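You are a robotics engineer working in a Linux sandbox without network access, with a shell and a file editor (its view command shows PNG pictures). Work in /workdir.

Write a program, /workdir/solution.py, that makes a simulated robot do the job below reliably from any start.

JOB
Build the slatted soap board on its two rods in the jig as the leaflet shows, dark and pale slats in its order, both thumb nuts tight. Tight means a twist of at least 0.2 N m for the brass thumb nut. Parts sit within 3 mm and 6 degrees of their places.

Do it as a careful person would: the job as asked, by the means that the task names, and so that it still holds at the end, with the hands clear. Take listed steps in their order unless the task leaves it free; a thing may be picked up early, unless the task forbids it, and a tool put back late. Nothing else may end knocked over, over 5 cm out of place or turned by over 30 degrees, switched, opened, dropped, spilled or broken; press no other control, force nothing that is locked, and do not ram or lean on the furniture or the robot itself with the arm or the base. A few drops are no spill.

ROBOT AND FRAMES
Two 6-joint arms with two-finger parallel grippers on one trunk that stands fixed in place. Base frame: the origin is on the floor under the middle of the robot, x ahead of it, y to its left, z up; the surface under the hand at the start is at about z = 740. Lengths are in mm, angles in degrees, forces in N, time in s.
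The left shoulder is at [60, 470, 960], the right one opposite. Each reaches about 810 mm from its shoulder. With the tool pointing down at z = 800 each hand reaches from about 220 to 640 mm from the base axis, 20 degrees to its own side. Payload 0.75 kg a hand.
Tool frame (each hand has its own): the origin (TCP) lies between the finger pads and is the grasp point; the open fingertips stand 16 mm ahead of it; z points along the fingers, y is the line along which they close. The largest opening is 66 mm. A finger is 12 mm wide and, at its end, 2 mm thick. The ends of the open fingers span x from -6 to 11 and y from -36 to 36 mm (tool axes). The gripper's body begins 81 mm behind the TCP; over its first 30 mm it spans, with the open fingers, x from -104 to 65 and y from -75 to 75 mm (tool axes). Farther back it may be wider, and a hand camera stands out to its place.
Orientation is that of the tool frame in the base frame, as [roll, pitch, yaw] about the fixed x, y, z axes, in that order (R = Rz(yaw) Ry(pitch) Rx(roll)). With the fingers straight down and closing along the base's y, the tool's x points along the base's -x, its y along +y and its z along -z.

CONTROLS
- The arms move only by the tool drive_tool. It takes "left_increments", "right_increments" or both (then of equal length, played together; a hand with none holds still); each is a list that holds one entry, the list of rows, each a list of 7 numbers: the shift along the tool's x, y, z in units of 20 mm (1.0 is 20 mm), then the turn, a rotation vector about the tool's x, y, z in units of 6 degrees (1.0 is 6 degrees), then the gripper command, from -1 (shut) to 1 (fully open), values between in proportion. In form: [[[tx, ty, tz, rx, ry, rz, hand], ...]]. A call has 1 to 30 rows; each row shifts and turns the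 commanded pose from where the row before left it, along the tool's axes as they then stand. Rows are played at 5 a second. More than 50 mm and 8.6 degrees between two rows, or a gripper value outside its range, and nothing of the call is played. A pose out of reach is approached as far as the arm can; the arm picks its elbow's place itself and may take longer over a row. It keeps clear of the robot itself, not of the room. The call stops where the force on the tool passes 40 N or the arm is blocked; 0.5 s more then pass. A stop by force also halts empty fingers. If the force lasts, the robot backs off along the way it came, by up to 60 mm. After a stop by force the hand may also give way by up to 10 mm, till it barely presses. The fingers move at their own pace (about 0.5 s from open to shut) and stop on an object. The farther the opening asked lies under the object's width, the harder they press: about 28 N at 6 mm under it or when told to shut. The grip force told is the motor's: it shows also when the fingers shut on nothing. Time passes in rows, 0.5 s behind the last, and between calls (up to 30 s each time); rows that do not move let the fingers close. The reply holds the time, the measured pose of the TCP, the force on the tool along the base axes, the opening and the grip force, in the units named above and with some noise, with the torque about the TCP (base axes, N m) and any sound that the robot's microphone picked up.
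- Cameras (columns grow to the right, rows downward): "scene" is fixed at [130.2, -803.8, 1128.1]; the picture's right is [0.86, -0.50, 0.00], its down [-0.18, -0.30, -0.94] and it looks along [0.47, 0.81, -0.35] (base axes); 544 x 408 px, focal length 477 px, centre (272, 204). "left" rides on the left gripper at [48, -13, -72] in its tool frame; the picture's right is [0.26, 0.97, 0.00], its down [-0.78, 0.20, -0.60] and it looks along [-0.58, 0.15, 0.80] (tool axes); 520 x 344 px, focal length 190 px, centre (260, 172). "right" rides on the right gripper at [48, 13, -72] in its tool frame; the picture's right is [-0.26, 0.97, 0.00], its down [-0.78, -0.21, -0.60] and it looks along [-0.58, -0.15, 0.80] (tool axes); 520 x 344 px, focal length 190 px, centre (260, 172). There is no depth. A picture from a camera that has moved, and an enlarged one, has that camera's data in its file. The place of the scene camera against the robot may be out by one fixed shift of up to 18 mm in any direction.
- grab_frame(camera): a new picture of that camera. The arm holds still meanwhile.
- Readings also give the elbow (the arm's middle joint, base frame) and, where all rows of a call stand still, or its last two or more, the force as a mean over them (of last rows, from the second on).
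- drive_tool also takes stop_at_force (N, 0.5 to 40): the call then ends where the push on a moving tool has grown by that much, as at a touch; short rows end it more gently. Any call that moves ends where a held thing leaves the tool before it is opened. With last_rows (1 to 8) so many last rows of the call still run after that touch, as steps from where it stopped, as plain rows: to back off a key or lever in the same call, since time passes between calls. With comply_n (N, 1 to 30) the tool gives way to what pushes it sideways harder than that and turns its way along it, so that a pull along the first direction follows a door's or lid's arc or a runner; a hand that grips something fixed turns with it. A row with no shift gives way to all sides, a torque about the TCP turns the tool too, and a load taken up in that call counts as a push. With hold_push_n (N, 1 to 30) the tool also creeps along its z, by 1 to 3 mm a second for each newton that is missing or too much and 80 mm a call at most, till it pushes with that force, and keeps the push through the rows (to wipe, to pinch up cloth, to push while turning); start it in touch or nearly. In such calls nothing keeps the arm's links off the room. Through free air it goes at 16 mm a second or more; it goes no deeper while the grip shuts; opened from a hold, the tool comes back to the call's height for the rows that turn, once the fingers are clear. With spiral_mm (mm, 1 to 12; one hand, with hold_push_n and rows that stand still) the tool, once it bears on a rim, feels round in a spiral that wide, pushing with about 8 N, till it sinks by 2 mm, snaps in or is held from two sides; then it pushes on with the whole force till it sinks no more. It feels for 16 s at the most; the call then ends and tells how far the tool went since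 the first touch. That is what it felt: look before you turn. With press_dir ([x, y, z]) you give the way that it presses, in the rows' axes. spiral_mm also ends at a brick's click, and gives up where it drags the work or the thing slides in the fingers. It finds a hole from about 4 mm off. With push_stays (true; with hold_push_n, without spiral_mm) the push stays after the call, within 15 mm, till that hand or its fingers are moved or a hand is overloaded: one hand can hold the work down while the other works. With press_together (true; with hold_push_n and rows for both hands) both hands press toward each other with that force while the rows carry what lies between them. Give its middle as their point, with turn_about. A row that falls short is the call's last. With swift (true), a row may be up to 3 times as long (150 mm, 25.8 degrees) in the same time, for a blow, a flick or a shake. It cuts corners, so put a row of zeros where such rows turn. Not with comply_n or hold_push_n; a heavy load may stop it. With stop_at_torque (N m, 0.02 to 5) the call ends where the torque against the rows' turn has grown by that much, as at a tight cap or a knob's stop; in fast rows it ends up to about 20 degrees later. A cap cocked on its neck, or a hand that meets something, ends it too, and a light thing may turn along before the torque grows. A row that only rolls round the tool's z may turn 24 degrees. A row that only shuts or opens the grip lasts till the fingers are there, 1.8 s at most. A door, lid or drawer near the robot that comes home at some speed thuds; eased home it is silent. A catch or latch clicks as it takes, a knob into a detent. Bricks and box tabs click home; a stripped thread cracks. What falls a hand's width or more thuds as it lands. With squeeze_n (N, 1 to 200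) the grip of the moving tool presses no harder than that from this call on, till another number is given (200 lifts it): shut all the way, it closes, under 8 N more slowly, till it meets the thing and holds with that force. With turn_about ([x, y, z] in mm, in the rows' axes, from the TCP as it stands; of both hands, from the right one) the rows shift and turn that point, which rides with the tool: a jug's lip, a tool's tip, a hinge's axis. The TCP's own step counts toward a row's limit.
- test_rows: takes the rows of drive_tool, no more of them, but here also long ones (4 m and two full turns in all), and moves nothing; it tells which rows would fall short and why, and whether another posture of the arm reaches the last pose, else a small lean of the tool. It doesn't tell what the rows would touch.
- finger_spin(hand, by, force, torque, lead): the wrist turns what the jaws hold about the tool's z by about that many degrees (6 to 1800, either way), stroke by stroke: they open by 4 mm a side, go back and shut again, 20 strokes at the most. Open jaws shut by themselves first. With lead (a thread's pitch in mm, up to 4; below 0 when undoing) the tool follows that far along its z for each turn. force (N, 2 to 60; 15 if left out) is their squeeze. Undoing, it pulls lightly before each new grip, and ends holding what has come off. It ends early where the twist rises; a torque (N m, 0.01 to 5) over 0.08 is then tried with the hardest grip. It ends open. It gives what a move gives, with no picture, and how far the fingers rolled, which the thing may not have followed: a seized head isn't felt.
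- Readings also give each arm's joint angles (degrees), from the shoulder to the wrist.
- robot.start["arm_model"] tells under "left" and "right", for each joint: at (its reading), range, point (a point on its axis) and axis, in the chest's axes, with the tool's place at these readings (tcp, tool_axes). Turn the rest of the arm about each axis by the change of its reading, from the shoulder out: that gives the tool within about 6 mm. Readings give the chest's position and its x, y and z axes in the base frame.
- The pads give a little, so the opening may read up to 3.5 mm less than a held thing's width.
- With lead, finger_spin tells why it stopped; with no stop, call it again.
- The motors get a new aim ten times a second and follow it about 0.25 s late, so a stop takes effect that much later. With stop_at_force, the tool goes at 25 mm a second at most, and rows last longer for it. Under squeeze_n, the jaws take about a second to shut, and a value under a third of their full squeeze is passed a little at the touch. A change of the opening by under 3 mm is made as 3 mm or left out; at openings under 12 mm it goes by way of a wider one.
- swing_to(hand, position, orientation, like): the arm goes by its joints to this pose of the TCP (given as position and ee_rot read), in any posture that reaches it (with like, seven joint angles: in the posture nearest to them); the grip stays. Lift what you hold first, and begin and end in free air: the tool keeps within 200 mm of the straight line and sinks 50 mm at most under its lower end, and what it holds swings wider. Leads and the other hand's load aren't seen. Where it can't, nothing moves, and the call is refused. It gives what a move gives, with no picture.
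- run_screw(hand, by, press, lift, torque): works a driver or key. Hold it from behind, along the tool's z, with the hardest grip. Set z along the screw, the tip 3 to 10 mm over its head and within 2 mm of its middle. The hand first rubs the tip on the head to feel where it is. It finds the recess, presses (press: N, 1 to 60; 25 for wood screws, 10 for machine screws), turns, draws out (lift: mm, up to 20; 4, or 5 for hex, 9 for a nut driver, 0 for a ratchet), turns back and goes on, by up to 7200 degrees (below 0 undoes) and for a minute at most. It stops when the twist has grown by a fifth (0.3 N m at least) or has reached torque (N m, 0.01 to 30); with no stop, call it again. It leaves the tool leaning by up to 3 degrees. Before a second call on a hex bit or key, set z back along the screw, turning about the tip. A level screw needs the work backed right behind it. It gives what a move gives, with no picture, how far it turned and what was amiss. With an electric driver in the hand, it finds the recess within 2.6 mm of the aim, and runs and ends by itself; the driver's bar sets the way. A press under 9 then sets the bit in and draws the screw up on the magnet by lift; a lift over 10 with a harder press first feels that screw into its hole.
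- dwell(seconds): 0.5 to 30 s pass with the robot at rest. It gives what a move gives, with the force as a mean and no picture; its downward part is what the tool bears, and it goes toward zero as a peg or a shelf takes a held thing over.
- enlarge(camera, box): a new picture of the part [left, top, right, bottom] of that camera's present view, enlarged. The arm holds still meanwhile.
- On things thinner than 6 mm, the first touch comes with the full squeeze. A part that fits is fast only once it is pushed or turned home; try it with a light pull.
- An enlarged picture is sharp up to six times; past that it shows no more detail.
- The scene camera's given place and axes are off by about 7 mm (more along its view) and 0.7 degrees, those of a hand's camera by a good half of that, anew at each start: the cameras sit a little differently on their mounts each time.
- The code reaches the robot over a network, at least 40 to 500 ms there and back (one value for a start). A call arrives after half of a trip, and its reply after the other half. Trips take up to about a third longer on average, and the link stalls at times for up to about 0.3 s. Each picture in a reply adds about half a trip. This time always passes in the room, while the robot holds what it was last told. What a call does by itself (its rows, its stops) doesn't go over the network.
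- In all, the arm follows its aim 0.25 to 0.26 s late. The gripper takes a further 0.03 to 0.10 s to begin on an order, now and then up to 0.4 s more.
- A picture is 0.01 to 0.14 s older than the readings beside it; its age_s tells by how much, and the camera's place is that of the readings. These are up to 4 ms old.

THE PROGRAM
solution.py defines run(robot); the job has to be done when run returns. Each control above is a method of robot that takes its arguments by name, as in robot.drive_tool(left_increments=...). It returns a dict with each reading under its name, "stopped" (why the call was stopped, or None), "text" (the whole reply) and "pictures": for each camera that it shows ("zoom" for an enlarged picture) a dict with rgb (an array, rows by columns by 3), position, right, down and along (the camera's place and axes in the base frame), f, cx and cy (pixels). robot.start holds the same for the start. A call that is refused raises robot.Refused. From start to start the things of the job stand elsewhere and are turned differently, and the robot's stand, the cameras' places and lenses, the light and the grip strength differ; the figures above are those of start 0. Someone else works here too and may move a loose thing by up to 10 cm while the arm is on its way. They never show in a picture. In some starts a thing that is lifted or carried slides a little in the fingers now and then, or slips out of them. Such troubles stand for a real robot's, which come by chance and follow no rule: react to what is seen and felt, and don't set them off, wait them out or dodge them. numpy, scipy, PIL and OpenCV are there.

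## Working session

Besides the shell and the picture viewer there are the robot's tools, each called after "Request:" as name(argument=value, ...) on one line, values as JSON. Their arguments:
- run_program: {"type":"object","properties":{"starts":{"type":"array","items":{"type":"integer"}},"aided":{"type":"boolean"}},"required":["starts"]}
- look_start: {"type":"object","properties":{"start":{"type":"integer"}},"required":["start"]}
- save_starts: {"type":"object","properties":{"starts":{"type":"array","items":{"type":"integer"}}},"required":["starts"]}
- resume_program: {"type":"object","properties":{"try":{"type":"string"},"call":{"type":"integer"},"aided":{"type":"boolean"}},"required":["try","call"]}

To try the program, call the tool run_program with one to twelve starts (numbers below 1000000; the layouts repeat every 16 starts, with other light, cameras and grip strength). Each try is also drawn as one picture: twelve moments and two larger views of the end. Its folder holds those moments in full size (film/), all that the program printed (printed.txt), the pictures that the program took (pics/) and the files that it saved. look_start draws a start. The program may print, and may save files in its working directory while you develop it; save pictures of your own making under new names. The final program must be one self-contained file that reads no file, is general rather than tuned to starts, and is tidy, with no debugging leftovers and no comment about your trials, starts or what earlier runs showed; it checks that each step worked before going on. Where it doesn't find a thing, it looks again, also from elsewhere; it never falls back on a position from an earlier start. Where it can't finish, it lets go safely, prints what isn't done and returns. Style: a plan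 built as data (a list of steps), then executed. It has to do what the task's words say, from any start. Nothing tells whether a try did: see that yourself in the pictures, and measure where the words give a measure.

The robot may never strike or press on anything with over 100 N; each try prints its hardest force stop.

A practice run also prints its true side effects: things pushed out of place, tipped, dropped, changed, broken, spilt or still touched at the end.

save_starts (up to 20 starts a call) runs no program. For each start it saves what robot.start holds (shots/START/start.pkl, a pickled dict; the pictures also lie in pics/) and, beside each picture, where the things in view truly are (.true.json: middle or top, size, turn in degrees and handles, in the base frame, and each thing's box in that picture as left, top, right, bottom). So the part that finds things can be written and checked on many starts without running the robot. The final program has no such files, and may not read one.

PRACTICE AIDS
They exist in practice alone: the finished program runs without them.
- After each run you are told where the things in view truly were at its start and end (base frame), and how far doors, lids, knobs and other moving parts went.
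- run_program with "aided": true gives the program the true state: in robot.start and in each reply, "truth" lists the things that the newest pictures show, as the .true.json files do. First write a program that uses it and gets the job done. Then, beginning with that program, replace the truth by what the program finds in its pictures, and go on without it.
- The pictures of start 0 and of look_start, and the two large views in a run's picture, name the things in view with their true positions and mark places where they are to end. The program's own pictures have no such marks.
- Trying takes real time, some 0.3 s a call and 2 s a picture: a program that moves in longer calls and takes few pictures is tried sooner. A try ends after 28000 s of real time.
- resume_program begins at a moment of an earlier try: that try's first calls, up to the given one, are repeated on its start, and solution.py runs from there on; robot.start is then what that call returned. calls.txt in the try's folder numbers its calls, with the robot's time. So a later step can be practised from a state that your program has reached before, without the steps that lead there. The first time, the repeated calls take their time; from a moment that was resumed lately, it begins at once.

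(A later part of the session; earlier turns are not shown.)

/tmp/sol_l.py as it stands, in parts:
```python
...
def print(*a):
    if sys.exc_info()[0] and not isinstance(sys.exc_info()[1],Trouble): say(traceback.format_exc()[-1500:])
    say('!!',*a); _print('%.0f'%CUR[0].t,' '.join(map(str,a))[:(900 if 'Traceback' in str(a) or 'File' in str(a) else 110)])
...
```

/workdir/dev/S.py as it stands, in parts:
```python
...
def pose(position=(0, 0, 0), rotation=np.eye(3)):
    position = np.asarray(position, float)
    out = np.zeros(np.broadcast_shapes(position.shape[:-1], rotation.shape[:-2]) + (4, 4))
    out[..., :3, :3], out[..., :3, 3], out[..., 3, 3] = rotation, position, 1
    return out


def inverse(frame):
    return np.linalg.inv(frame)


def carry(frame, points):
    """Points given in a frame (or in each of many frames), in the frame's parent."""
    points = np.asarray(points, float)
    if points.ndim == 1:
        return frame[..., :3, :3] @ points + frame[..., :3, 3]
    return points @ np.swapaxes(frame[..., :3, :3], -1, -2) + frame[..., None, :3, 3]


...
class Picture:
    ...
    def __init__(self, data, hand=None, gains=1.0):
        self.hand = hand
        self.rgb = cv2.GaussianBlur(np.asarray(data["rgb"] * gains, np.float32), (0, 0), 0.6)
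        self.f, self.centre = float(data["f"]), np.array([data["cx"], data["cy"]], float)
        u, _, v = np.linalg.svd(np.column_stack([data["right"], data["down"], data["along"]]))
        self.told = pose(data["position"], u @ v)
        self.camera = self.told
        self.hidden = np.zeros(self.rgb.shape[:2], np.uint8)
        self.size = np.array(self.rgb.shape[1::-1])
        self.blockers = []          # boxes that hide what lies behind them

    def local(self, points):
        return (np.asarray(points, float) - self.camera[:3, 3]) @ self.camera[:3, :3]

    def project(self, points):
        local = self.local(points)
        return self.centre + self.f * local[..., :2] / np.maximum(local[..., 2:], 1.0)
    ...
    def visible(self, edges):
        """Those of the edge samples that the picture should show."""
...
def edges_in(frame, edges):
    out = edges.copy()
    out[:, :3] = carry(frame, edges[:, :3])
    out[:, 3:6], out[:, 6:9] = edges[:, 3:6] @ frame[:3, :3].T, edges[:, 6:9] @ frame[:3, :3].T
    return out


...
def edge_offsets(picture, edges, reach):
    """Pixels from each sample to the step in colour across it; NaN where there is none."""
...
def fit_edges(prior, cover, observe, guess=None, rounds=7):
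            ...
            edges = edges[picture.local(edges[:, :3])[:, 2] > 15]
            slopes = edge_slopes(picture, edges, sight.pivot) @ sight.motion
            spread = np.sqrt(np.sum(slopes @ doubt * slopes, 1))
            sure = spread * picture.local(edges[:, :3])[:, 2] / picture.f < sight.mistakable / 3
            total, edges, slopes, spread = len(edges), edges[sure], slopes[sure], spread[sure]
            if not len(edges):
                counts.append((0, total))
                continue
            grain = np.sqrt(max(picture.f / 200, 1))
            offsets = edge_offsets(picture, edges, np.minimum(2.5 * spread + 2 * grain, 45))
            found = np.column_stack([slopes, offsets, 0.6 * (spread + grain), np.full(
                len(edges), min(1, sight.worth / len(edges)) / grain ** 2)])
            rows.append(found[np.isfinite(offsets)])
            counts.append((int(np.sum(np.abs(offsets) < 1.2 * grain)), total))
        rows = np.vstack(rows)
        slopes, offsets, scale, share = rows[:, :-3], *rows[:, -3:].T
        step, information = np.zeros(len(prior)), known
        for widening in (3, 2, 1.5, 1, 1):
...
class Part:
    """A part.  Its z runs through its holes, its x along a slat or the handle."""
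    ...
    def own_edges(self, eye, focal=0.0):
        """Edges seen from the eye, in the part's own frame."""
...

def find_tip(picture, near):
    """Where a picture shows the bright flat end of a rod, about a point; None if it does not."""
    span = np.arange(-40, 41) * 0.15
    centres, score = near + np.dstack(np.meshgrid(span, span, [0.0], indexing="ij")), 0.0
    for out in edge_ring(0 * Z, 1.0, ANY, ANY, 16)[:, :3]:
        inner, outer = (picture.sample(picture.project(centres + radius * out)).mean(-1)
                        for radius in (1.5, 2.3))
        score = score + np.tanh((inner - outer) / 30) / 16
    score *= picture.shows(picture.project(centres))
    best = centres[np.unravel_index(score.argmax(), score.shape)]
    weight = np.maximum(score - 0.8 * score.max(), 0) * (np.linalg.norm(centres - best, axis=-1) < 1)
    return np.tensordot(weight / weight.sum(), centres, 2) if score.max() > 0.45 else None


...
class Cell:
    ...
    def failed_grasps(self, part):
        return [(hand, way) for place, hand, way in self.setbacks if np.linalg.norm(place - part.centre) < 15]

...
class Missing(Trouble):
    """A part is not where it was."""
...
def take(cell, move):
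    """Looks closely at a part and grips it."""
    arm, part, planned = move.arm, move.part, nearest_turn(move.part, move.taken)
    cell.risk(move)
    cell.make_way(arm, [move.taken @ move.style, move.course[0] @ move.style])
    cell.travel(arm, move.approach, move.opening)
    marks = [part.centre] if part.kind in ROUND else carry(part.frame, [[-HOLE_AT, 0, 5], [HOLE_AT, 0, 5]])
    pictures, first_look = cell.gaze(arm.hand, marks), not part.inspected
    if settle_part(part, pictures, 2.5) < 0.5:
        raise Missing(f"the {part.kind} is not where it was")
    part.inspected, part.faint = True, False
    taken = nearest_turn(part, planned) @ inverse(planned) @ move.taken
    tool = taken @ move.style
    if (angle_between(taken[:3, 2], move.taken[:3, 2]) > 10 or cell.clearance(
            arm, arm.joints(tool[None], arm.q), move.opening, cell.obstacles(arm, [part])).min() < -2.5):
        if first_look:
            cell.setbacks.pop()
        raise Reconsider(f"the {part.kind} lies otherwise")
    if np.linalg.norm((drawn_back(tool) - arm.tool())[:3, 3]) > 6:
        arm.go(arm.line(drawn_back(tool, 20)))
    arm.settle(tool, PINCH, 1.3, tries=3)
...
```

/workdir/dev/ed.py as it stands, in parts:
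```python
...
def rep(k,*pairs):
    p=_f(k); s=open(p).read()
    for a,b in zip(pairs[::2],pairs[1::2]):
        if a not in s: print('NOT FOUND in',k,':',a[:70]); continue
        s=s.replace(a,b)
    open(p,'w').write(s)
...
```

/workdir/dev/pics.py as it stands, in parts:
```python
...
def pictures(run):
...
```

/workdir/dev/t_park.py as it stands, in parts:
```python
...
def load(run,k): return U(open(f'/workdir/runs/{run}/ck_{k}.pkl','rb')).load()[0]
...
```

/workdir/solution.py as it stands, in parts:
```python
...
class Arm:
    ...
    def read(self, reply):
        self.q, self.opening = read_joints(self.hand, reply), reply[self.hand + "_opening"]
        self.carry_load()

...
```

```bash
cd /workdir/runs; for d in $(ls -d 0*_start* | tail -60); do n=$(wc -l < $d/calls.txt 2>/dev/null); p=$(ls $d/pics/*.png 2>/dev/null | wc -l); echo "$d calls=$n pics=$p birth=$(stat -c %w $d | cut -c12-19) mtime=$(stat -c %y $d/calls.txt 2>/dev/null | cut -c6-19) $(tail -1 $d/calls.txt 2>/dev/null | cut -c1-40)"; done; ls /workdir/dev; ls /workdir/runs/027_start2011 | head -20
```

```text
004_start4 calls=43 pics=5 birth=16:18:35 mtime=01-01 00:00:00 43 40.0 s test_rows
005_start0 calls=19 pics=13 birth=16:24:41 mtime=01-01 00:00:00 19 16.7 s grab_frame
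005_start11 calls=19 pics=13 birth=16:24:41 mtime=01-01 00:00:00 19 22.7 s grab_frame
005_start6 calls=19 pics=13 birth=16:24:40 mtime=01-01 00:00:00 19 15.6 s grab_frame
005_start8 calls=19 pics=13 birth=16:24:41 mtime=01-01 00:00:00 19 15.5 s grab_frame
006_start0 calls=51 pics=28 birth=16:33:38 mtime=01-01 00:00:00 51 37.2 s grab_frame
006_start6 calls=19 pics=14 birth=16:33:37 mtime=01-01 00:00:00 19 29.1 s grab_frame
006_start9 calls=22 pics=14 birth=16:33:41 mtime=01-01 00:00:00 22 26.0 s enlarge
007_start0 calls=44 pics=24 birth=17:03:26 mtime=01-01 00:00:00 44 70.1 s grab_frame
007_start10 calls=44 pics=22 birth=17:03:25 mtime=01-01 00:00:00 44 71.5 s grab_frame
007_start11 calls=44 pics=22 birth=17:03:25 mtime=01-01 00:00:00 44 83.2 s grab_frame
007_start15 calls=48 pics=24 birth=17:04:24 mtime=01-01 00:00:00 48 95.2 s grab_frame
007_start4 calls=43 pics=22 birth=17:04:22 mtime=01-01 00:00:00 43 77.6 s grab_frame
007_start6 calls=40 pics=22 birth=17:04:26 mtime=01-01 00:00:00 40 60.1 s grab_frame
007_start7 calls=43 pics=22 birth=17:04:22 mtime=01-01 00:00:00 43 83.2 s grab_frame
007_start8 calls=41 pics=22 birth=17:03:25 mtime=01-01 00:00:00 41 68.1 s grab_frame
008_start3 calls=66 pics=3 birth=17:15:46 mtime=01-01 00:00:00 66 94.5 s drive_tool
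009_start0 calls=63 pics=27 birth=17:42:41 mtime=01-01 00:00:00 63 117.1 s enlarge
009_start11 calls=105 pics=40 birth=17:42:40 mtime=01-01 00:00:00 105 219.9 s drive_tool
009_start8 calls=21 pics=12 birth=17:42:41 mtime=01-01 00:00:00 21 39.7 s enlarge
010_start0 calls=86 pics=38 birth=18:00:53 mtime=01-01 00:00:00 86 149.5 s enlarge
010_start11 calls=21 pics=12 birth=18:00:53 mtime=01-01 00:00:00 21 58.2 s enlarge
011_start0 calls=58 pics=26 birth=18:10:17 mtime=01-01 00:00:00 58 97.5 s drive_tool
012_start0 calls=67 pics=21 birth=18:19:19 mtime=01-01 00:00:00 67 92.9 s enlarge
013_start0 calls=32 pics=3 birth=18:30:37 mtime=01-01 00:00:00 32 48.0 s drive_tool
015_start0 calls=42 pics=3 birth=18:39:45 mtime=01-01 00:00:00 42 59.5 s drive_tool
016_start0 calls=249 pics=115 birth=19:10:17 mtime=01-01 00:00:00 249 417.7 s drive_tool
016_start3 calls=150 pics=59 birth=19:10:17 mtime=01-01 00:00:00 150 216.2 s grab_frame
016_start5 calls=123 pics=47 birth=19:10:17 mtime=01-01 00:00:00 123 193.3 s drive_tool
016_start8 calls=266 pics=124 birth=19:10:16 mtime=01-01 00:00:00 266 412.8 s drive_tool
020_start0 calls=1052 pics=222 birth=20:12:31 mtime=01-01 00:00:00 1052 2707.6 s drive_tool
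020_start3 calls=542 pics=209 birth=20:12:31 mtime=01-01 00:00:00 542 875.4 s drive_tool
020_start5 calls=1141 pics=238 birth=20:12:35 mtime=01-01 00:00:00 1141 2484.9 s drive_tool
020_start8 calls=1241 pics=222 birth=20:12:36 mtime=01-01 00:00:00 1241 3153.6 s drive_tool
021_start10 calls=84 pics=37 birth=00:10:39 mtime=01-01 00:00:00 84 149.4 s grab_frame
021_start2 calls=500 pics=156 birth=00:11:19 mtime=01-01 00:00:00 500 794.8 s drive_tool
021_start4 calls=524 pics=155 birth=00:10:38 mtime=01-01 00:00:00 524 754.4 s drive_tool
021_start6 calls=29 pics=12 birth=00:10:38 mtime=01-01 00:00:00 29 60.0 s drive_tool
022_start1009 calls=659 pics=245 birth=01:37:11 mtime=01-01 00:00:00 659 1041.4 s drive_tool
022_start1010 calls=754 pics=224 birth=01:37:02 mtime=01-01 00:00:00 754 1535.6 s drive_tool
022_start1012 calls=788 pics=225 birth=01:37:34 mtime=01-01 00:00:00 788 1295.2 s drive_tool
022_start1014 calls=628 pics=243 birth=01:37:04 mtime=01-01 00:00:00 628 1068.7 s drive_tool
023_start1009 calls=621 pics=29 birth=03:51:01 mtime=01-01 00:00:00 621 961.3 s drive_tool
024_start1014 calls=602 pics=28 birth=04:38:47 mtime=01-01 00:00:00 602 993.1 s drive_tool
025_start1015 calls=777 pics=271 birth=06:06:45 mtime=01-01 00:00:00 777 1371.3 s drive_tool
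025_start1016 calls=949 pics=228 birth=06:06:41 mtime=01-01 00:00:00 949 1754.8 s drive_tool
025_start1017 calls=820 pics=219 birth=06:06:48 mtime=01-01 00:00:00 820 1308.4 s drive_tool
025_start1019 calls=516 pics=194 birth=06:05:57 mtime=01-01 00:00:00 516 821.5 s drive_tool
026_start0 calls=98 pics=37 birth=08:48:05 mtime=01-01 00:00:00 98 188.4 s enlarge
026_start1015 calls=94 pics=37 birth=08:48:08 mtime=01-01 00:00:00 94 190.6 s enlarge
026_start1019 calls=110 pics=42 birth=08:48:09 mtime=01-01 00:00:00 110 205.3 s enlarge
026_start6 calls=71 pics=29 birth=08:48:05 mtime=01-01 00:00:00 71 142.5 s enlarge
027_start2007 calls=536 pics=213 birth=09:23:39 mtime=01-01 00:00:00 536 877.6 s drive_tool
027_start2011 calls=915 pics=262 birth=09:23:19 mtime=01-01 00:00:00 915 1510.6 s drive_tool
027_start2013 calls=1059 pics=329 birth=09:23:45 mtime=01-01 00:00:00 1059 1856.7 s drive_tool
027_start2015 calls=826 pics=230 birth=09:23:49 mtime=01-01 00:00:00 826 1352.4 s drive_tool
028_start3004 calls=841 pics=221 birth=11:20:36 mtime=01-01 00:00:00 841 1358.8 s drive_tool
028_start3006 calls=774 pics=216 birth=11:20:36 mtime=01-01 00:00:00 774 1521.5 s drive_tool
028_start3009 calls=796 pics=212 birth=11:20:36 mtime=01-01 00:00:00 796 1452.4 s drive_tool
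028_start3014 calls=895 pics=241 birth=11:20:17 mtime=01-01 00:00:00 895 1628.0 s drive_tool
D5.pkl
S.py
band.py
base0.py
calls.py
cmdlog.py
col.py
cs.py
drift.py
dry.py
e1.py
e2.py
e3.py
e4.py
e5.py
e6.py
ed.py
ef.py
ef2.py
f2.py
f3.py
f4.py
fake.py
feas.py
fing.py
fit5.pkl
full.py
g.py
inj.py
kf.py
kin0.py
lib0.py
logrobot.py
m.png
m1.png
m2.png
mk.py
nutx.py
ov.py
p1.py
p2.py
p3.py
p4.py
p5.py
p6.py
p7.py
pics.py
q1.py
q2.py
q3.py
rd.py
res.py
rf.py
rp.py
short.py
st.py
sv.py
sz.py
t1.py
t2.py
t3.py
t4.py
t5.py
t6.py
t7.py
t8.py
t9.py
t_blk.py
t_blk2.py
t_cj.py
t_close.py
t_cov.py
t_far.py
t_hit.py
t_ln.py
t_nz.py
t_old.py
t_park.py
t_pu.py
t_st.py
t_sv7.py
t_time.py
t_wide.py
tcal.py
tdet.py
top.py
tq.py
u.py
v.py
vf.py
band.pkl
calls.txt
ck_0.pkl
ck_1.pkl
ck_10.pkl
ck_11.pkl
ck_12.pkl
ck_13.pkl
ck_14.pkl
ck_15.pkl
ck_16.pkl
ck_17.pkl
ck_18.pkl
ck_19.pkl
ck_2.pkl
ck_20.pkl
ck_21.pkl
ck_22.pkl
ck_23.pkl
ck_3.pkl
```

```bash
cd /workdir/dev; cat rp.py; cat logrobot.py; cat full.py; cat ed.py
```

```text
"""replay the pictures of a plain run through the calibration, list the parts of a survey"""
from t_park import *
import glob,os,u,cv2,time
np.set_printoptions(precision=1,suppress=True,linewidth=170)
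run=sys.argv[1]; n=run.split('start')[1]
start=pickle.load(open(f'/workdir/shots/{n}/start.pkl','rb'))
class R: pass
r=R(); r.start=start; r.n=0; r.t=0; m.CUR[0]=r
c=m.Cell(r)
lens={h:m.inverse(m.read_tool(h,start))@m.Picture(start['pictures'][h]).told for h in c.arms}
fs=[f[:-4] for f in sorted(glob.glob(f'/workdir/runs/{run}/pics/*.png'),key=lambda f:int(os.path.basename(f).split('_')[0])) if 'scene' not in f and not os.path.basename(f).startswith('000_')]
P=[]
for f in fs[:7]:
    h=f.split('_')[-1]; d=u.load(f); T=m.Picture(d).told@m.inverse(lens[h]); a=c.arms[h]
    best=None
    for way in (1,-1):
        q=m.backward(h,T,way*np.ones(6),True)
        if m.joint_rooms(q).min()>-3 and (best is None or abs(q-a.q).max()<abs(best-a.q).max()): best=q
    a.q=best; a.opening=66.; o=c.arms[m.OTHER[h]]
    if len(P)==0: o.q=o.joints(m.pose(m.PARKING[o.hand],m.leaning(0,36)))
    p=c.interpret(h,d); p.n=len(P); P.append(p); print(os.path.basename(f),best,p.counts.tolist() if p.counts is not None else None)
parts=m.find_parts(P,c.jig_boxes()+c.rod_boxes(),38); c.loose=parts
for p in parts:
    if p.kind=='slat':
        V=m.best_views(p,P); pts=m.carry(p.frame,[[x,0,9] for x in range(-85,86,5)])
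        print(p.shade,p.centre,p.frame[:3,0].round(2).tolist(),p.frame[:3,2].round(2).tolist(),p.edgewise,[(v.n,'%.2f'%np.median(m.chroma(v.sample(v.project(pts)[None])[0][v.shows(v.project(pts))])[0])) for v in V])
seats=m.assembly()
for k in (5,8):
    c.stack=seats[:k]; c.loose=[p for p in parts if not(p.kind=='slat' and abs(p.centre[1]-293)<10)]
    print(k,[(int(p.centre[1]),(lambda mv:mv and (mv.arm.hand,round(mv.cost,1)))(m.plan_threading(c,p,seats[k].frame))) for p in c.loose if p.kind=='slat'])
u.montage([np.clip(p.rgb,0,255).astype(np.uint8) for p in P[:3]+P[-1:]],2,'/workdir/dev/m.png')


import pickle, time, traceback
np.set_printoptions(precision=2, suppress=True, linewidth=170)
class Logged:
    def __init__(s, robot):
        s.r=robot; s.start=robot.start; s.Refused=robot.Refused; s.log=[]; s.n=0; s.t=0; s.truth=None; s.notes=[]
    def __getattr__(s, name):
        def f(**k):
            s.n+=1
            r=getattr(s.r,name)(**k); s.t=r.get('time_s',s.t); s.truth=r.get('truth',s.truth)
            s.log.append((name,k,{a:b for a,b in r.items() if a not in('pictures',)}))
            return r
        return f
    def save(s): pickle.dump((s.log,s.notes),open('log.pkl','wb'))
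BAND=[]
_lb=Arm.learn_band
def _learn(self,goal,way):
    BAND.append((self.hand,goal.copy(),way.copy(),self.q.copy(),self.aim(goal,way),self.load.kind if self.load else None)); _lb(self,goal,way)
Arm.learn_band=_learn
PICS=[]
_it=Cell.interpret
def _interp(self,hand,data):
    p=_it(self,hand,data); a=self.arms[hand]; p.n=self.robot.n
    PICS.append(dict(n=self.robot.n,hand=hand,camera=p.camera.copy(),tool=p.tool.copy(),q=p.q.copy(),opening=a.opening,counts=p.counts,state=self.calibration.state.copy(),load=(a.load.kind,a.grip.copy()) if a.load else None,gains=self.calibration.gains[hand]))
    return p
Cell.interpret=_interp
def guarded(job):
    def run(robot):
        R=Logged(robot)
        try: job(R)
        except Exception: print(traceback.format_exc()[-900:])
        R.save(); pickle.dump((BAND,PICS),open('band.pkl','wb')); print('end t',R.t,'calls',R.n)
    return run
VERBOSE=True
CUR=[None]
def say(*a):
    if VERBOSE: print('%.0f'%CUR[0].t,*a)
import sys,types
def _register():
    m=types.ModuleType(__name__); m.__dict__.update(globals()); sys.modules[__name__]=m
def checkpoint(c,name,*more):
    _register()
    R=c.robot; c.robot=None
    pickle.dump((c,more,R.start,R.n),open(f'ck_{name}.pkl','wb')); c.robot=R; print('CK',name,'call',R.n,'t',R.t)
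def restore(R,path):
    _register()
    c,more,start,n=pickle.load(open(path,'rb')); R.start=start; R.n=n; c.robot=R; return (c,*more)
def scene_box(c,point,zoom=6):
    p=Picture(c.robot.start['pictures']['scene']); x=p.project(carry(c.calibration.jig(),point)); size=np.round(p.size/zoom)
    lo=np.clip(np.round(x-size/2),0,p.size-size); return [int(v) for v in (*lo,*(lo+size))]
_init=Logged.__init__
def _init2(s,robot): _init(s,robot); CUR[0]=s
Logged.__init__=_init2
_mg=measure_grip
def measure_grip(arm,pictures):
    f=arm.load.frame.copy(); _mg(arm,pictures); d=inverse(f)@arm.load.frame
    say('  grip',arm.load.kind,'%.2f'%SHARE[0],d[:3,3].round(1),turn_of(d[:3,:3]).round(1),'holes',np.round([h-tip_under(h) for h in arm.load.holes()],1).tolist())
SHARE=[0]
_fp=fit_part
def fit_part(*a,**k):
    f,s=_fp(*a,**k); SHARE[0]=s; return f,s
_st=Arm.settle
def _settle(self,goal,point,tol,*a,**k):
    n=CUR[0].n; _st(self,goal,point,tol,*a,**k); say('  settle',CUR[0].n-n,(carry(self.tool(),point)-carry(goal,point)).round(1))
Arm.settle=_settle
_pin=Calibration.pin
def _pin2(self,picture,seen,true): say('  pin',picture.hand,(seen-true)[:2].round(1)); _pin(self,picture,seen,true)
Calibration.pin=_pin2
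_take=take
def take(cell,move):
    c0=move.part.centre.copy(); t=np.degrees(np.arctan2(move.style[0,2],-move.style[2,2]))
    say('take',move.part.kind,move.arm.hand,c0.round(),'tilt %.0f cost %.1f'%(t,move.cost)); _take(cell,move); say('  held %.1f'%move.arm.opening,(move.part.centre-c0).round(1))

_run=run
_co=carry_out
import os
FIRST=[0]
def carry_out(cell,step):
    k=[s is step for s in PLAN].index(True)
    if k>=FIRST[0]: checkpoint(cell,str(k))
    say('STEP',k,step.text); return _co(cell,step)
_cp=checkpoint
def checkpoint(c,name,*more):
    _register(); R=c.robot; c.robot=None
    pickle.dump((c,more,None,R.n),open(f'ck_{name}.pkl','wb')); c.robot=R; LOG.append(f'CK {name} call {R.n}')
    if not os.path.exists('start.pkl'): pickle.dump(R.start,open('start.pkl','wb'))
LOG=[]
def say(*a): LOG.append(' '.join(['%.0f #%d'%(CUR[0].t,CUR[0].n),*map(str,a)]))
_print=print
def print(*a):
    if sys.exc_info()[0] and not isinstance(sys.exc_info()[1],Trouble): say(traceback.format_exc()[-1500:])
    say('!!',*a); _print('%.0f'%CUR[0].t,' '.join(map(str,a))[:(900 if 'Traceback' in str(a) or 'File' in str(a) else 110)])
_sv=Cell.survey
def _survey(self):
    _sv(self); n=[sum(p.kind==k for p in self.loose) for k in('slat','handle','nut','spacer')]
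    say('survey',n,[(p.kind[:2]+p.shade[:1],*p.centre.round().astype(int).tolist()) for p in self.loose])
Cell.survey=_survey
_sp=settle_part
def settle_part(part,pictures,doubt):
    s=_sp(part,pictures,doubt)
    if any(p.f>300 for p in pictures): say('  close fit',part.kind,'%.2f'%s,part.centre.round(1),'lean %.0f'%angle_between(part.frame[:3,2],Z))
    return s
_ra=rests_at
LAST=[None]
_fp2=fit_part
FITS=[]
def fit_part(part,pictures,cover,tries=3):
    LAST[0]=_fp2(part,pictures,cover,tries)
    if any(p.f>300 for p in pictures): FITS.append(dict(n=CUR[0].n,kind=part.kind,frame=part.frame.copy(),cover=cover,tries=tries,pics=[(p.n,p.camera.copy(),p.blockers) for p in pictures],by=sys._getframe(1).f_code.co_name,result=LAST[0]))
    return LAST[0]
_ld=lead_down
def lead_down(cell,move,seat):
    try: _ld(cell,move,seat)
    except Trouble as t: say('  lead_down',t); raise
    finally: say('  led',(move.part.centre-seat[:3,3]).round(1),'planned %.0f'%(move.course[-1][2,3]-seat[2,3]),'open',move.arm.opening,[(carry(a.tool(),PINCH)-seat[:3,3]).round(1) for a in cell.arms.values()])
_ph=press_home
def press_home(*a): say('  press_home'); _ph(*a)
_nf=nudge_free
def nudge_free(*a): say('  nudge_free'); _nf(*a)
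_sw=Arm.swing
def _swing(self,q):
    if abs(q-self.q).max()>1: say('  swing',self.hand,self.q.round(),q.round())
    _sw(self,q)
Arm.swing=_swing
def rests_at(cell,part,hands):
    ok=_ra(cell,part,hands); f,s=LAST[0]; say('  rests',part.kind,ok,'%.2f'%s,(carry(f,part.own_holes())-part.holes()).round(1).tolist()); return ok
_tw=twist
def twist(move,path,opening,stepwise=False):
    f=_tw(move,path,opening,stepwise); arm=move.arm; r=arm.cell.reply
    say('  twist',opening,[int(100*v) for v in f.values()],r['stopped'] or '','open',arm.opening,'off',(arm.tool()-arm.tool(path[-1]))[:3,3].round(1)); return f
_sh=shift
def shift(cell,move): say('  shift to',move.course[-1][:3,3].round()); _sh(cell,move)
_ps=plan_strokes
def plan_strokes(*a):
    m=_ps(*a); say('  strokes',m.arm.hand,'%.0f'%angle_between(m.course[0,:3,0],m.course[-1,:3,0]),'tilt %.0f'%np.degrees(np.arcsin(m.style[0,2]))); return m
def job(R):
    _run(R)
def run(robot):
    R=Logged(robot)
    try: job(R)
    except Exception: print(traceback.format_exc()[-900:])
    for n,(name,k,r) in enumerate(R.log):
        for line in r.get('text','').split('\n'):
            if any(w in line for w in('thud','crack','sound','click')) : print('call',n+1,line[:150])
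    R.save(); pickle.dump((BAND,PICS),open('band.pkl','wb')); pickle.dump(FITS,open('fits.pkl','wb')); open('log.txt','w').write('\n'.join(LOG)+'\n')
import glob
def _f(k): return glob.glob(f'/workdir/src/{k}*.py')[0]
def rep(k,*pairs):
    p=_f(k); s=open(p).read()
    for a,b in zip(pairs[::2],pairs[1::2]):
        if a not in s: print('NOT FOUND in',k,':',a[:70]); continue
        s=s.replace(a,b)
    open(p,'w').write(s)
def between(k,a,b,new):
    p=_f(k); s=open(p).read(); i=s.index(a); j=s.index(b,i+1) if b else len(s)
    open(p,'w').write(s[:i]+new+s[j:])
```

```bash
cd /workdir/dev; cat rf.py; cat t_park.py | head -20; cat u.py | head -40; ls /workdir/runs/027_start2011/pics | head -5; ls /workdir/runs/027_start2011/pics | tail -5; ls /workdir/runs/028_start3004/pics | grep -E '^17[0-9]'
```

```text
"""rf.py run kind [n...]: repeat the recorded close fits of a kind"""
from pics import *
import sys
run='../runs/'+sys.argv[1]; ns=list(map(int,sys.argv[3:]))
P={p.n:p for p in pictures(run)}; F=pickle.load(open(run+'/fits.pkl','rb')); ims=[]
for f in F:
    if f['kind']!=sys.argv[2]: continue
    ps=[]
    for k,cam,bl in f['pics']:
        p=P[k]; p.camera=cam; p.blockers=bl; ps.append(p)
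    fr,sh=fit_part(Part(f['kind'],f['frame']),ps,f['cover'],f['tries']); part=Part(f['kind'],fr)
    rel=lambda fr:np.round([h-tip_under(h) for h in Part(f['kind'],fr).holes()],1).tolist()
    print(f['n'],f['by'][:6],'prior',rel(f['frame']),'old %.2f'%f['result'][1],rel(f['result'][0]),'new %.2f'%sh,rel(fr))
    if f['n'] in ns: ims+=[show(p,[part],[np.array([0,y,ROD_TOP]) for y in (-95,95)],text='%.2f'%sh) for p in ps if p.f>300]
if ims: u.montage(ims,3 if len(ims)>4 else 2,'m.png')
import sys,importlib.util,pickle,numpy as np
sp=importlib.util.spec_from_file_location('sol','/workdir/solution.py'); m=importlib.util.module_from_spec(sp); sys.modules['sol']=m; sp.loader.exec_module(m)
class U(pickle.Unpickler):
    def find_class(s,mod,name):
        return getattr(m,name) if hasattr(m,name) and not mod.startswith(('numpy','scipy','builtins')) else super().find_class(mod,name)
def load(run,k): return U(open(f'/workdir/runs/{run}/ck_{k}.pkl','rb')).load()[0]
def logof(run): return pickle.load(open(f'/workdir/runs/{run}/log.pkl','rb'))[0]
if __name__=='__main__':
    c=load('022_start1010',6); log=logof('022_start1010')
    for a in c.arms.values(): a.read(log[191][2]); print(a.hand,a.q.round(),a.tool()[:3,3].round())
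    arm=c.arms['right']
    print([len(p) for p in arm.climbs(arm.q)])
    def go(path,*a,**k): print(np.round(path[::4])); print(np.round(arm.tool(path)[::4,:3,3])); arm.q=path[-1]
    arm.go=go; arm.swing=lambda q:print('swing')
    c.park('right')
    c=load('022_start1012',15); log=logof('022_start1012'); arm=c.arms['right']
    for n in (384,386):
        arm.read(log[n-1][2]); print(m.linkage('right',arm.q)[0][2:4].round(), c.clearance(arm,arm.q[None],29,c.room_boxes()[3:]))
import json, numpy as np
from PIL import Image
def load(p):
    c=json.load(open(p+'.json'))
    c={k:(np.array(v) if isinstance(v,list) else v) for k,v in c.items()}
    c['rgb']=np.array(Image.open(p+'.png').convert('RGB'))
    return c
def ray(c,u,v):
    d=c['along']+c['right']*(u-c['cx'])/c['f']+c['down']*(v-c['cy'])/c['f']
    return d/np.linalg.norm(d)
def onz(c,u,v,z):
    d=ray(c,u,v); return c['position']+d*(z-c['position'][2])/d[2]
def proj(c,P):
    d=np.asarray(P,float)-c['position']
    return np.stack([c['cx']+c['f']*(d@c['right'])/(d@c['along']),c['cy']+c['f']*(d@c['down'])/(d@c['along'])],-1)
def montage(ims,cols,path,scale=1):
    ims=[Image.open(i).convert('RGB') if isinstance(i,str) else (Image.fromarray(i) if isinstance(i,np.ndarray) else i) for i in ims]
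    w=max(i.width for i in ims);h=max(i.height for i in ims)
    W=Image.new('RGB',(w*cols,h*((len(ims)+cols-1)//cols)))
    for k,i in enumerate(ims): W.paste(i,(w*(k%cols),h*(k//cols)))
    if scale!=1: W=W.resize((int(W.width*scale),int(W.height*scale)),Image.LANCZOS)
    W.save(path)
000_left.json
000_left.png
000_right.json
000_right.png
000_scene.json
939_zoom.png
975_right.json
975_right.png
976_zoom.json
976_zoom.png
174_left.json
174_left.png
175_zoom.json
175_zoom.png
```

```bash
cd /workdir/dev; cat pics.py; cat > t_hole.py <<'E'
from pics import *
import sys
def share_of(part,pictures):
    fit=tot=0
    for p in pictures:
        eye=carry(inverse(part.frame),p.camera[:3,3])
        e=part.own_edges(eye,p.f); e=e[e[:,10]==DARKER]
        if not len(e): continue
        e=p.visible(edges_in(part.frame,e))
        if not len(e): continue
        g=np.sqrt(max(p.f/200,1))
        o=edge_offsets(p,e,np.full(len(e),2*g))
        fit+=np.sum(np.abs(o)<1.5*g); tot+=len(e)
    return fit,tot
for run in sys.argv[1:]:
    run='../runs/'+run
    P={p.n:p for p in pictures(run)}; F=pickle.load(open(run+'/fits.pkl','rb')); out=[]
    for f in F:
        if f['kind']!='slat' or f['by']!='settle_part': continue
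        ps=[]
        try:
            for k,cam,bl in f['pics']:
                p=P[k]; p.camera=cam; p.blockers=bl; ps.append(p)
        except KeyError: out.append('nopic'); continue
        fr,sh=f['result']
        out.append((f['n'],round(sh,2),[tuple(map(int,share_of(Part('slat',fr@pose([d,0,0])),ps))) for d in (0,15,-45)]))
    print(run); [print('  ',o) for o in out]
E
(OMP_NUM_THREADS=1 python3 t_hole.py 027_start2011 027_start2013 > /tmp/a.txt 2>&1 &) ; OMP_NUM_THREADS=1 python3 t_hole.py 027_start2015 027_start2007; sleep 2; cat /tmp/a.txt
```

```text
from S import *
import u,pickle,glob,os
np.set_printoptions(precision=2,suppress=True,linewidth=170)
def pictures(run):
    BAND,PICS=pickle.load(open(f'{run}/band.pkl','rb')); out=[]
    fs=[f[:-4] for f in sorted(glob.glob(f'{run}/pics/*.png'),key=lambda f:int(os.path.basename(f).split('_')[0])) if 'scene' not in f and not os.path.basename(f).startswith('000_')]
    PICS=[d for d in PICS if d['n']>0]
    for d,f in zip(PICS[::-1],fs[::-1]):
        n=d['n']; f=[f]
        p=Picture(u.load(f[0]),d['hand'],d['gains']); p.camera=d['camera']; p.tool=d['tool']; p.d=d; p.n=n
        for side in (-1,1):
            for k in range(3): p.hidden|=p.outline(carry(p.tool,finger_corners(d['opening'],side,[k,k+1])),2+5*k)
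        out.append(p)
    return out[::-1]
def show(p,parts=(),points=(),k=1,text=''):
    im=cv2.resize(np.clip(p.rgb,0,255).astype(np.uint8),None,fx=k,fy=k,interpolation=cv2.INTER_CUBIC)
    for part in parts:
        e=p.visible(edges_in(part.frame,part.own_edges(carry(inverse(part.frame),p.camera[:3,3]),p.f)))
        e=e[p.local(e[:,:3])[:,2]>15]
        if not len(e): continue
        off=edge_offsets(p,e,np.full(len(e),2*np.sqrt(max(p.f/200,1))))
        for x,o in zip(p.project(e[:,:3]),off): cv2.circle(im,tuple(int(v) for v in (x*k-.5)*16),16,(0,255,0) if abs(o)<1.2*np.sqrt(max(p.f/200,1)) else (255,0,0),-1,cv2.LINE_AA,4)
    for x in points:
        if x is not None: cv2.circle(im,tuple(int(v) for v in (p.project(x)*k-.5)*16),32,(255,0,255),-1,cv2.LINE_AA,4)
    cv2.putText(im,f'{p.n} {text}',(4,16),0,.5,(255,255,0),1)
    return im
../runs/027_start2015
   (61, np.float64(1.0), [(44, 44), (0, 44), (0, 12)])
   (140, np.float64(0.89), [(34, 44), (0, 44), (0, 12)])
   (220, np.float64(0.97), [(44, 44), (0, 44), (0, 12)])
   (289, np.float64(1.0), [(44, 44), (0, 44), (0, 12)])
   (424, np.float64(1.0), [(44, 44), (0, 44), (0, 12)])
../runs/027_start2007
   (107, np.float64(1.0), [(44, 44), (0, 44), (0, 12)])
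   (176, np.float64(0.96), [(42, 44), (0, 44), (0, 12)])
   (250, np.float64(0.93), [(37, 44), (0, 44), (0, 12)])
   (329, np.float64(1.0), [(44, 44), (0, 44), (0, 12)])
../runs/027_start2011
   (89, np.float64(1.0), [(44, 44), (0, 44), (0, 12)])
   (197, np.float64(0.86), [(34, 44), (0, 44), (0, 12)])
   (277, np.float64(0.0), [(0, 44), (0, 44), (0, 12)])
   (277, np.float64(0.0), [(0, 0), (0, 0), (0, 0)])
   (277, np.float64(0.0), [(0, 44), (0, 44), (0, 12)])
   (277, np.float64(0.0), [(0, 44), (0, 44), (0, 12)])
   (277, np.float64(0.0), [(0, 44), (0, 44), (1, 12)])
   (298, np.float64(0.92), [(44, 44), (2, 44), (0, 0)])
   (385, np.float64(1.0), [(44, 44), (0, 44), (0, 4)])
   (540, np.float64(0.93), [(42, 44), (3, 44), (0, 12)])
   (540, np.float64(0.99), [(44, 44), (3, 44), (0, 12)])
../runs/027_start2013
   (88, np.float64(1.0), [(44, 44), (0, 44), (0, 8)])
   (200, np.float64(0.91), [(38, 44), (0, 44), (0, 12)])
   (272, np.float64(0.97), [(42, 44), (0, 44), (0, 12)])
   (380, np.float64(1.0), [(44, 44), (0, 44), (0, 12)])
   (672, np.float64(0.75), [(36, 44), (0, 44), (0, 12)])
   (672, np.float64(0.91), [(44, 44), (0, 44), (0, 12)])
   (672, np.float64(0.91), [(44, 44), (0, 44), (0, 12)])
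   (675, np.float64(0.9), [(43, 44), (2, 44), (0, 12)])
   (675, np.float64(0.98), [(44, 44), (2, 44), (0, 12)])
   (678, np.float64(0.87), [(43, 44), (0, 44), (0, 12)])
   (678, np.float64(0.9), [(44, 44), (0, 44), (0, 12)])
```

```bash
cd /workdir/dev; cp -r /workdir/src /tmp/src_029a; python3 - <<'E'
from ed import *
rep('40','''def find_tip(picture, near):''','''def shows_holes(slat, pictures):
    """Whether a slat's holes are where its pose has them, which its long edges alone do not tell."""
    offsets = []
    for picture in pictures:
        edges = slat.own_edges(carry(inverse(slat.frame), picture.camera[:3, 3]), picture.f)
        edges = picture.visible(edges_in(slat.frame, edges[edges[:, 10] == DARKER]))
        if len(edges):
            offsets += list(edge_offsets(picture, edges, np.full(len(edges), 2 * picture.grain)))
    return len(offsets) < 12 or np.mean(np.isfinite(offsets)) > 0.3


def find_tip(picture, near):''')
rep('20','''        self.blockers = []          # boxes that hide what lies behind them
''','''        self.blockers = []          # boxes that hide what lies behind them

    @property
    def grain(self):
        """Pixels over which an edge is blurred."""
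        return np.sqrt(max(self.f / 200, 1))
''','''            grain = np.sqrt(max(picture.f / 200, 1))
''','''            grain = picture.grain
''')
rep('80','''        raise Missing(f"the {part.kind} is not where it was")
''','''        raise Missing(f"the {part.kind} is not where it was")
    if part.kind == "slat" and len(cell.failed_grasps(part)) < 2 and not shows_holes(part, pictures):
        raise Missing("the slat has shifted along its length")
''')
E
cat mk.py; cat dry.py | head -70; cat S.py | head
```

```text
import glob,sys
def build(extra=()):
    return ''.join(open(f).read() for f in sorted(glob.glob('/workdir/src/[0-9]*.py')))+''.join(open(f).read() for f in extra)
if __name__=='__main__':
    open('/workdir/dev/S.py','w').write(build())
    open('/workdir/solution.py','w').write(build(sys.argv[1:]))
import sys,importlib.util,os,time
from fake import *
sp=importlib.util.spec_from_file_location('sol','/workdir/solution.py'); m=importlib.util.module_from_spec(sp); sys.modules['sol']=m; sp.loader.exec_module(m)
import ov,tcal
def true_parts(n):
    off=np.r_[np.add([528,-100],tcal.SHIFT[n%16]),0]; out=[]
    for t in ov.truth(n):
        k={'slat s':'spacer','brass ':'nut','steel ':'handle'}.get(t['name'][:6],'slat'); c=t['centre']-off-[0,0,15*(k=='handle')]
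        if k in ROUND: o=mat_border(c)[1]; Rm=spin(2,np.degrees(np.arctan2(o[1],o[0])))@spin(1,t['tilt'])
        else: Rm=spin(2,t['yaw'])@spin(0,-t['tilt'])
        out.append(m.Part(k,pose(c,Rm),t['name'][:4] if k=='slat' else ''))
    return out
def with_nuts(n):
    P=true_parts(n); f=f'/workdir/runs/007_start{n%16}/log.pkl'
    P=[p for p in P if p.kind!='nut']+[m.Part('spacer',pose([x,y,753.])) for x,y in ((52,-79),(101,-104)) if n%16==6]
    if os.path.exists(f): return P+[m.Part(k,fr,sh) for k,sh,fr in pickle.load(open(f,'rb'))[1][0][1] if k=='nut']
    return P+[m.Part('nut',pose([x,y,755.])) for x,y in ((-20,-345),(70,-200))]
if __name__=='__main__':
  os.makedirs('/tmp/dry/%d'%os.getpid(),exist_ok=True); os.chdir('/tmp/dry/%d'%os.getpid()); tk=m.take; tw=m._tw; tt=m.turn_tight
  m.checkpoint=lambda *a:None
  ab=m.Calibration.absorb
  def absorb(self,picture,q,opening,landmarks,cover_up):
    if picture.rgb.std()>1 and picture.rgb[...,0].std()>1: return ab(self,picture,q,opening,landmarks,cover_up)
    picture.tool=self.tool(picture.hand,q); picture.camera=picture.tool@self.mount(picture.hand); picture.q,picture.counts=q,None
  v0=m.Cell.view
  def view(self,hand): p=v0(self,hand); p.n=0; return p
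  m.Calibration.absorb=absorb; m.find_tip=lambda *a:None
  for n in map(int,sys.argv[1:]):
    F=Fake(n); P=with_nuts(n); N=[0]; m.LOG.clear(); t0=time.time()
    def take(c,mv): F.width=mv.part.width-1; tk(c,mv)
    def twist(*a):
        N[0]+=1; return {k:.3*(N[0]>4) for k in tw(*a)}
    def turn_tight(*a): N[0]=0; tt(*a)
    m._tw=twist; m.turn_tight=turn_tight
    def tumbled(c,at,what):
        if at is None: return
        k='spacer' if what=='spacer' else 'slat'; f=at.copy()
        if what=='edge': f=m.resting_poses(m.Part(k,at),1)[0][0]@pose([0,0,3],spin(0,90))
        elif what=='across': f=shifted(at,-15*Z)@pose(rotation=spin(1,-5*np.sign(at[0,0])))
        else: f[2,3]=758
        P.append(m.Part(k,f,'dark'*(k=='slat'),edgewise=what=='edge'))
    def sp_(part,*a):
        if part.kind=='slat' and .3<abs(part.frame[2,1])<.8: part.frame=m.resting_poses(part,1)[0][0]; part.edgewise=False
        if part.kind=='spacer' and part.centre[2]>754: part.frame=m.resting_poses(part,1)[0][0] if abs(part.frame[2,2])>.5 else part.frame
        return 1.
    m.TUMBLED=tumbled
    m.Cell.view=view; m.take=take; m.find_parts=lambda *a:P; m._sp=sp_; m._fp=lambda p,*a,**k:(p.frame,1.); m.run(F)
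    os.rename('log.txt',f'../log{n}.txt'); print('start',n,'t',F.t,'cpu',time.time()-t0)
    for l in m.LOG:
        if 'TIGHT' in l or 'drag' in l or 'strokes' in l or 'lead_down' in l or '!!' in l or 'shift' in l or 'TUMB' in l or ('take slat' in l and 'TUMBLES' in dir(m)) or ('take' in l and not ' tilt 38 ' in l and ' spacer' in l): print('   ',l)
"""Builds the slatted soap board on the two rods of its jig.

Lengths are in mm and angles in degrees.  Poses are 4 x 4 matrices in the jig's frame: its origin
lies on the floor under the middle of the jig, x points away from the robot and y along the jig.
The arms are calibrated while they work, from the edges of the mat and the jig in every picture.
"""
from contextlib import suppress
from copy import copy
from dataclasses import dataclass
from itertools import chain, groupby, product, repeat
```

```bash
cd /workdir/dev; python3 mk.py logrobot.py full.py; sed -i 's/\[tuple(map(int,share_of(Part(.slat.,fr@pose(\[d,0,0\])),ps))) for d in (0,15,-45)\]/[bool(shows_holes(Part("slat",fr@pose([d,0,0])),ps)) for d in (0,15,-45)]/' t_hole.py; (OMP_NUM_THREADS=1 python3 t_hole.py 027_start2011 027_start2013 027_start2015 027_start2007 > /tmp/a.txt 2>&1 &) ; OMP_NUM_THREADS=1 timeout 300 python3 dry.py 1 2>&1 | cut -c1-160 | tail -40; cat /tmp/a.txt
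```

```text
146 put a pale slat on both rods at 785 mm: the slat has shifted along its length
174 put a pale slat on both rods at 785 mm: the slat has shifted along its length
339 put a dark slat on both rods at 813 mm: the slat has shifted along its length
372 put a dark slat on both rods at 813 mm: the slat has shifted along its length
400 put a dark slat on both rods at 813 mm: the slat has shifted along its length
1009 A thumb nut has taken a twist of about 0.30 N m.
1113 A thumb nut has taken a twist of about 0.30 N m.
1203 A thumb nut has taken a twist of about 0.30 N m.
1215 The soap board is built and both thumb nuts are tight.
start 1 t 1214.7000000000605 cpu 22.702601671218872
    41 #21 take spacer right [ 40.  -7. 753.] tilt -6 cost 4.0
    56 #28   shift to [-85. 130. 757.]
    146 #79 !! put a pale slat on both rods at 785 mm: the slat has shifted along its length
    174 #97 !! put a pale slat on both rods at 785 mm: the slat has shifted along its length
    339 #192 !! put a dark slat on both rods at 813 mm: the slat has shifted along its length
    372 #212 !! put a dark slat on both rods at 813 mm: the slat has shifted along its length
    400 #230 !! put a dark slat on both rods at 813 mm: the slat has shifted along its length
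    722 #421 take spacer right [-47. -38. 753.] tilt 34 cost 0.3
    764 #444 take spacer right [-154.  -13.  753.] tilt -38 cost 1.8
    781 #451   shift to [-85. 130. 757.]
    934 #556   strokes right 70 tilt 34
    1009 #605 !! A thumb nut has taken a twist of about 0.30 N m.
    1040 #624   strokes left 50 tilt 46
    1113 #670 !! A thumb nut has taken a twist of about 0.30 N m.
    1113 #670   strokes right 70 tilt 34
    1203 #737 !! A thumb nut has taken a twist of about 0.30 N m.
    1215 #741 !! The soap board is built and both thumb nuts are tight.
../runs/027_start2011
   (89, np.float64(1.0), [True, False, False])
   (197, np.float64(0.86), [True, False, False])
   (277, np.float64(0.0), [False, False, False])
   (277, np.float64(0.0), [True, True, True])
   (277, np.float64(0.0), [False, False, False])
   (277, np.float64(0.0), [False, False, False])
   (277, np.float64(0.0), [False, False, False])
   (298, np.float64(0.92), [True, False, True])
   (385, np.float64(1.0), [True, False, True])
   (540, np.float64(0.93), [True, False, False])
   (540, np.float64(0.99), [True, False, False])
../runs/027_start2013
   (88, np.float64(1.0), [True, False, True])
   (200, np.float64(0.91), [True, False, False])
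   (272, np.float64(0.97), [True, False, False])
   (380, np.float64(1.0), [True, False, False])
   (672, np.float64(0.75), [True, False, False])
   (672, np.float64(0.91), [True, False, False])
   (672, np.float64(0.91), [True, False, False])
   (675, np.float64(0.9), [True, False, False])
   (675, np.float64(0.98), [True, False, False])
   (678, np.float64(0.87), [True, False, False])
   (678, np.float64(0.9), [True, False, False])
../runs/027_start2015
   (61, np.float64(1.0), [True, False, False])
   (140, np.float64(0.89), [True, False, False])
   (220, np.float64(0.97), [True, False, False])
   (289, np.float64(1.0), [True, False, False])
   (424, np.float64(1.0), [True, False, False])
../runs/027_start2007
   (107, np.float64(1.0), [True, False, False])
   (176, np.float64(0.96), [True, False, False])
   (250, np.float64(0.93), [True, False, False])
   (329, np.float64(1.0), [True, False, False])
```

```bash
cd /workdir/dev; python3 mk.py; cd /workdir; python3 -c "
import ast;ast.parse(open('solution.py').read())"; python3 -m pyflakes solution.py 2>&1 | head; grep -c -E 'pickle|open\(' solution.py; wc -l solution.py; cp solution.py /tmp/solution_029.py; cp -r src /tmp/src_029
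```

```text
python3.13: No module named pyflakes
0
2438 solution.py
```

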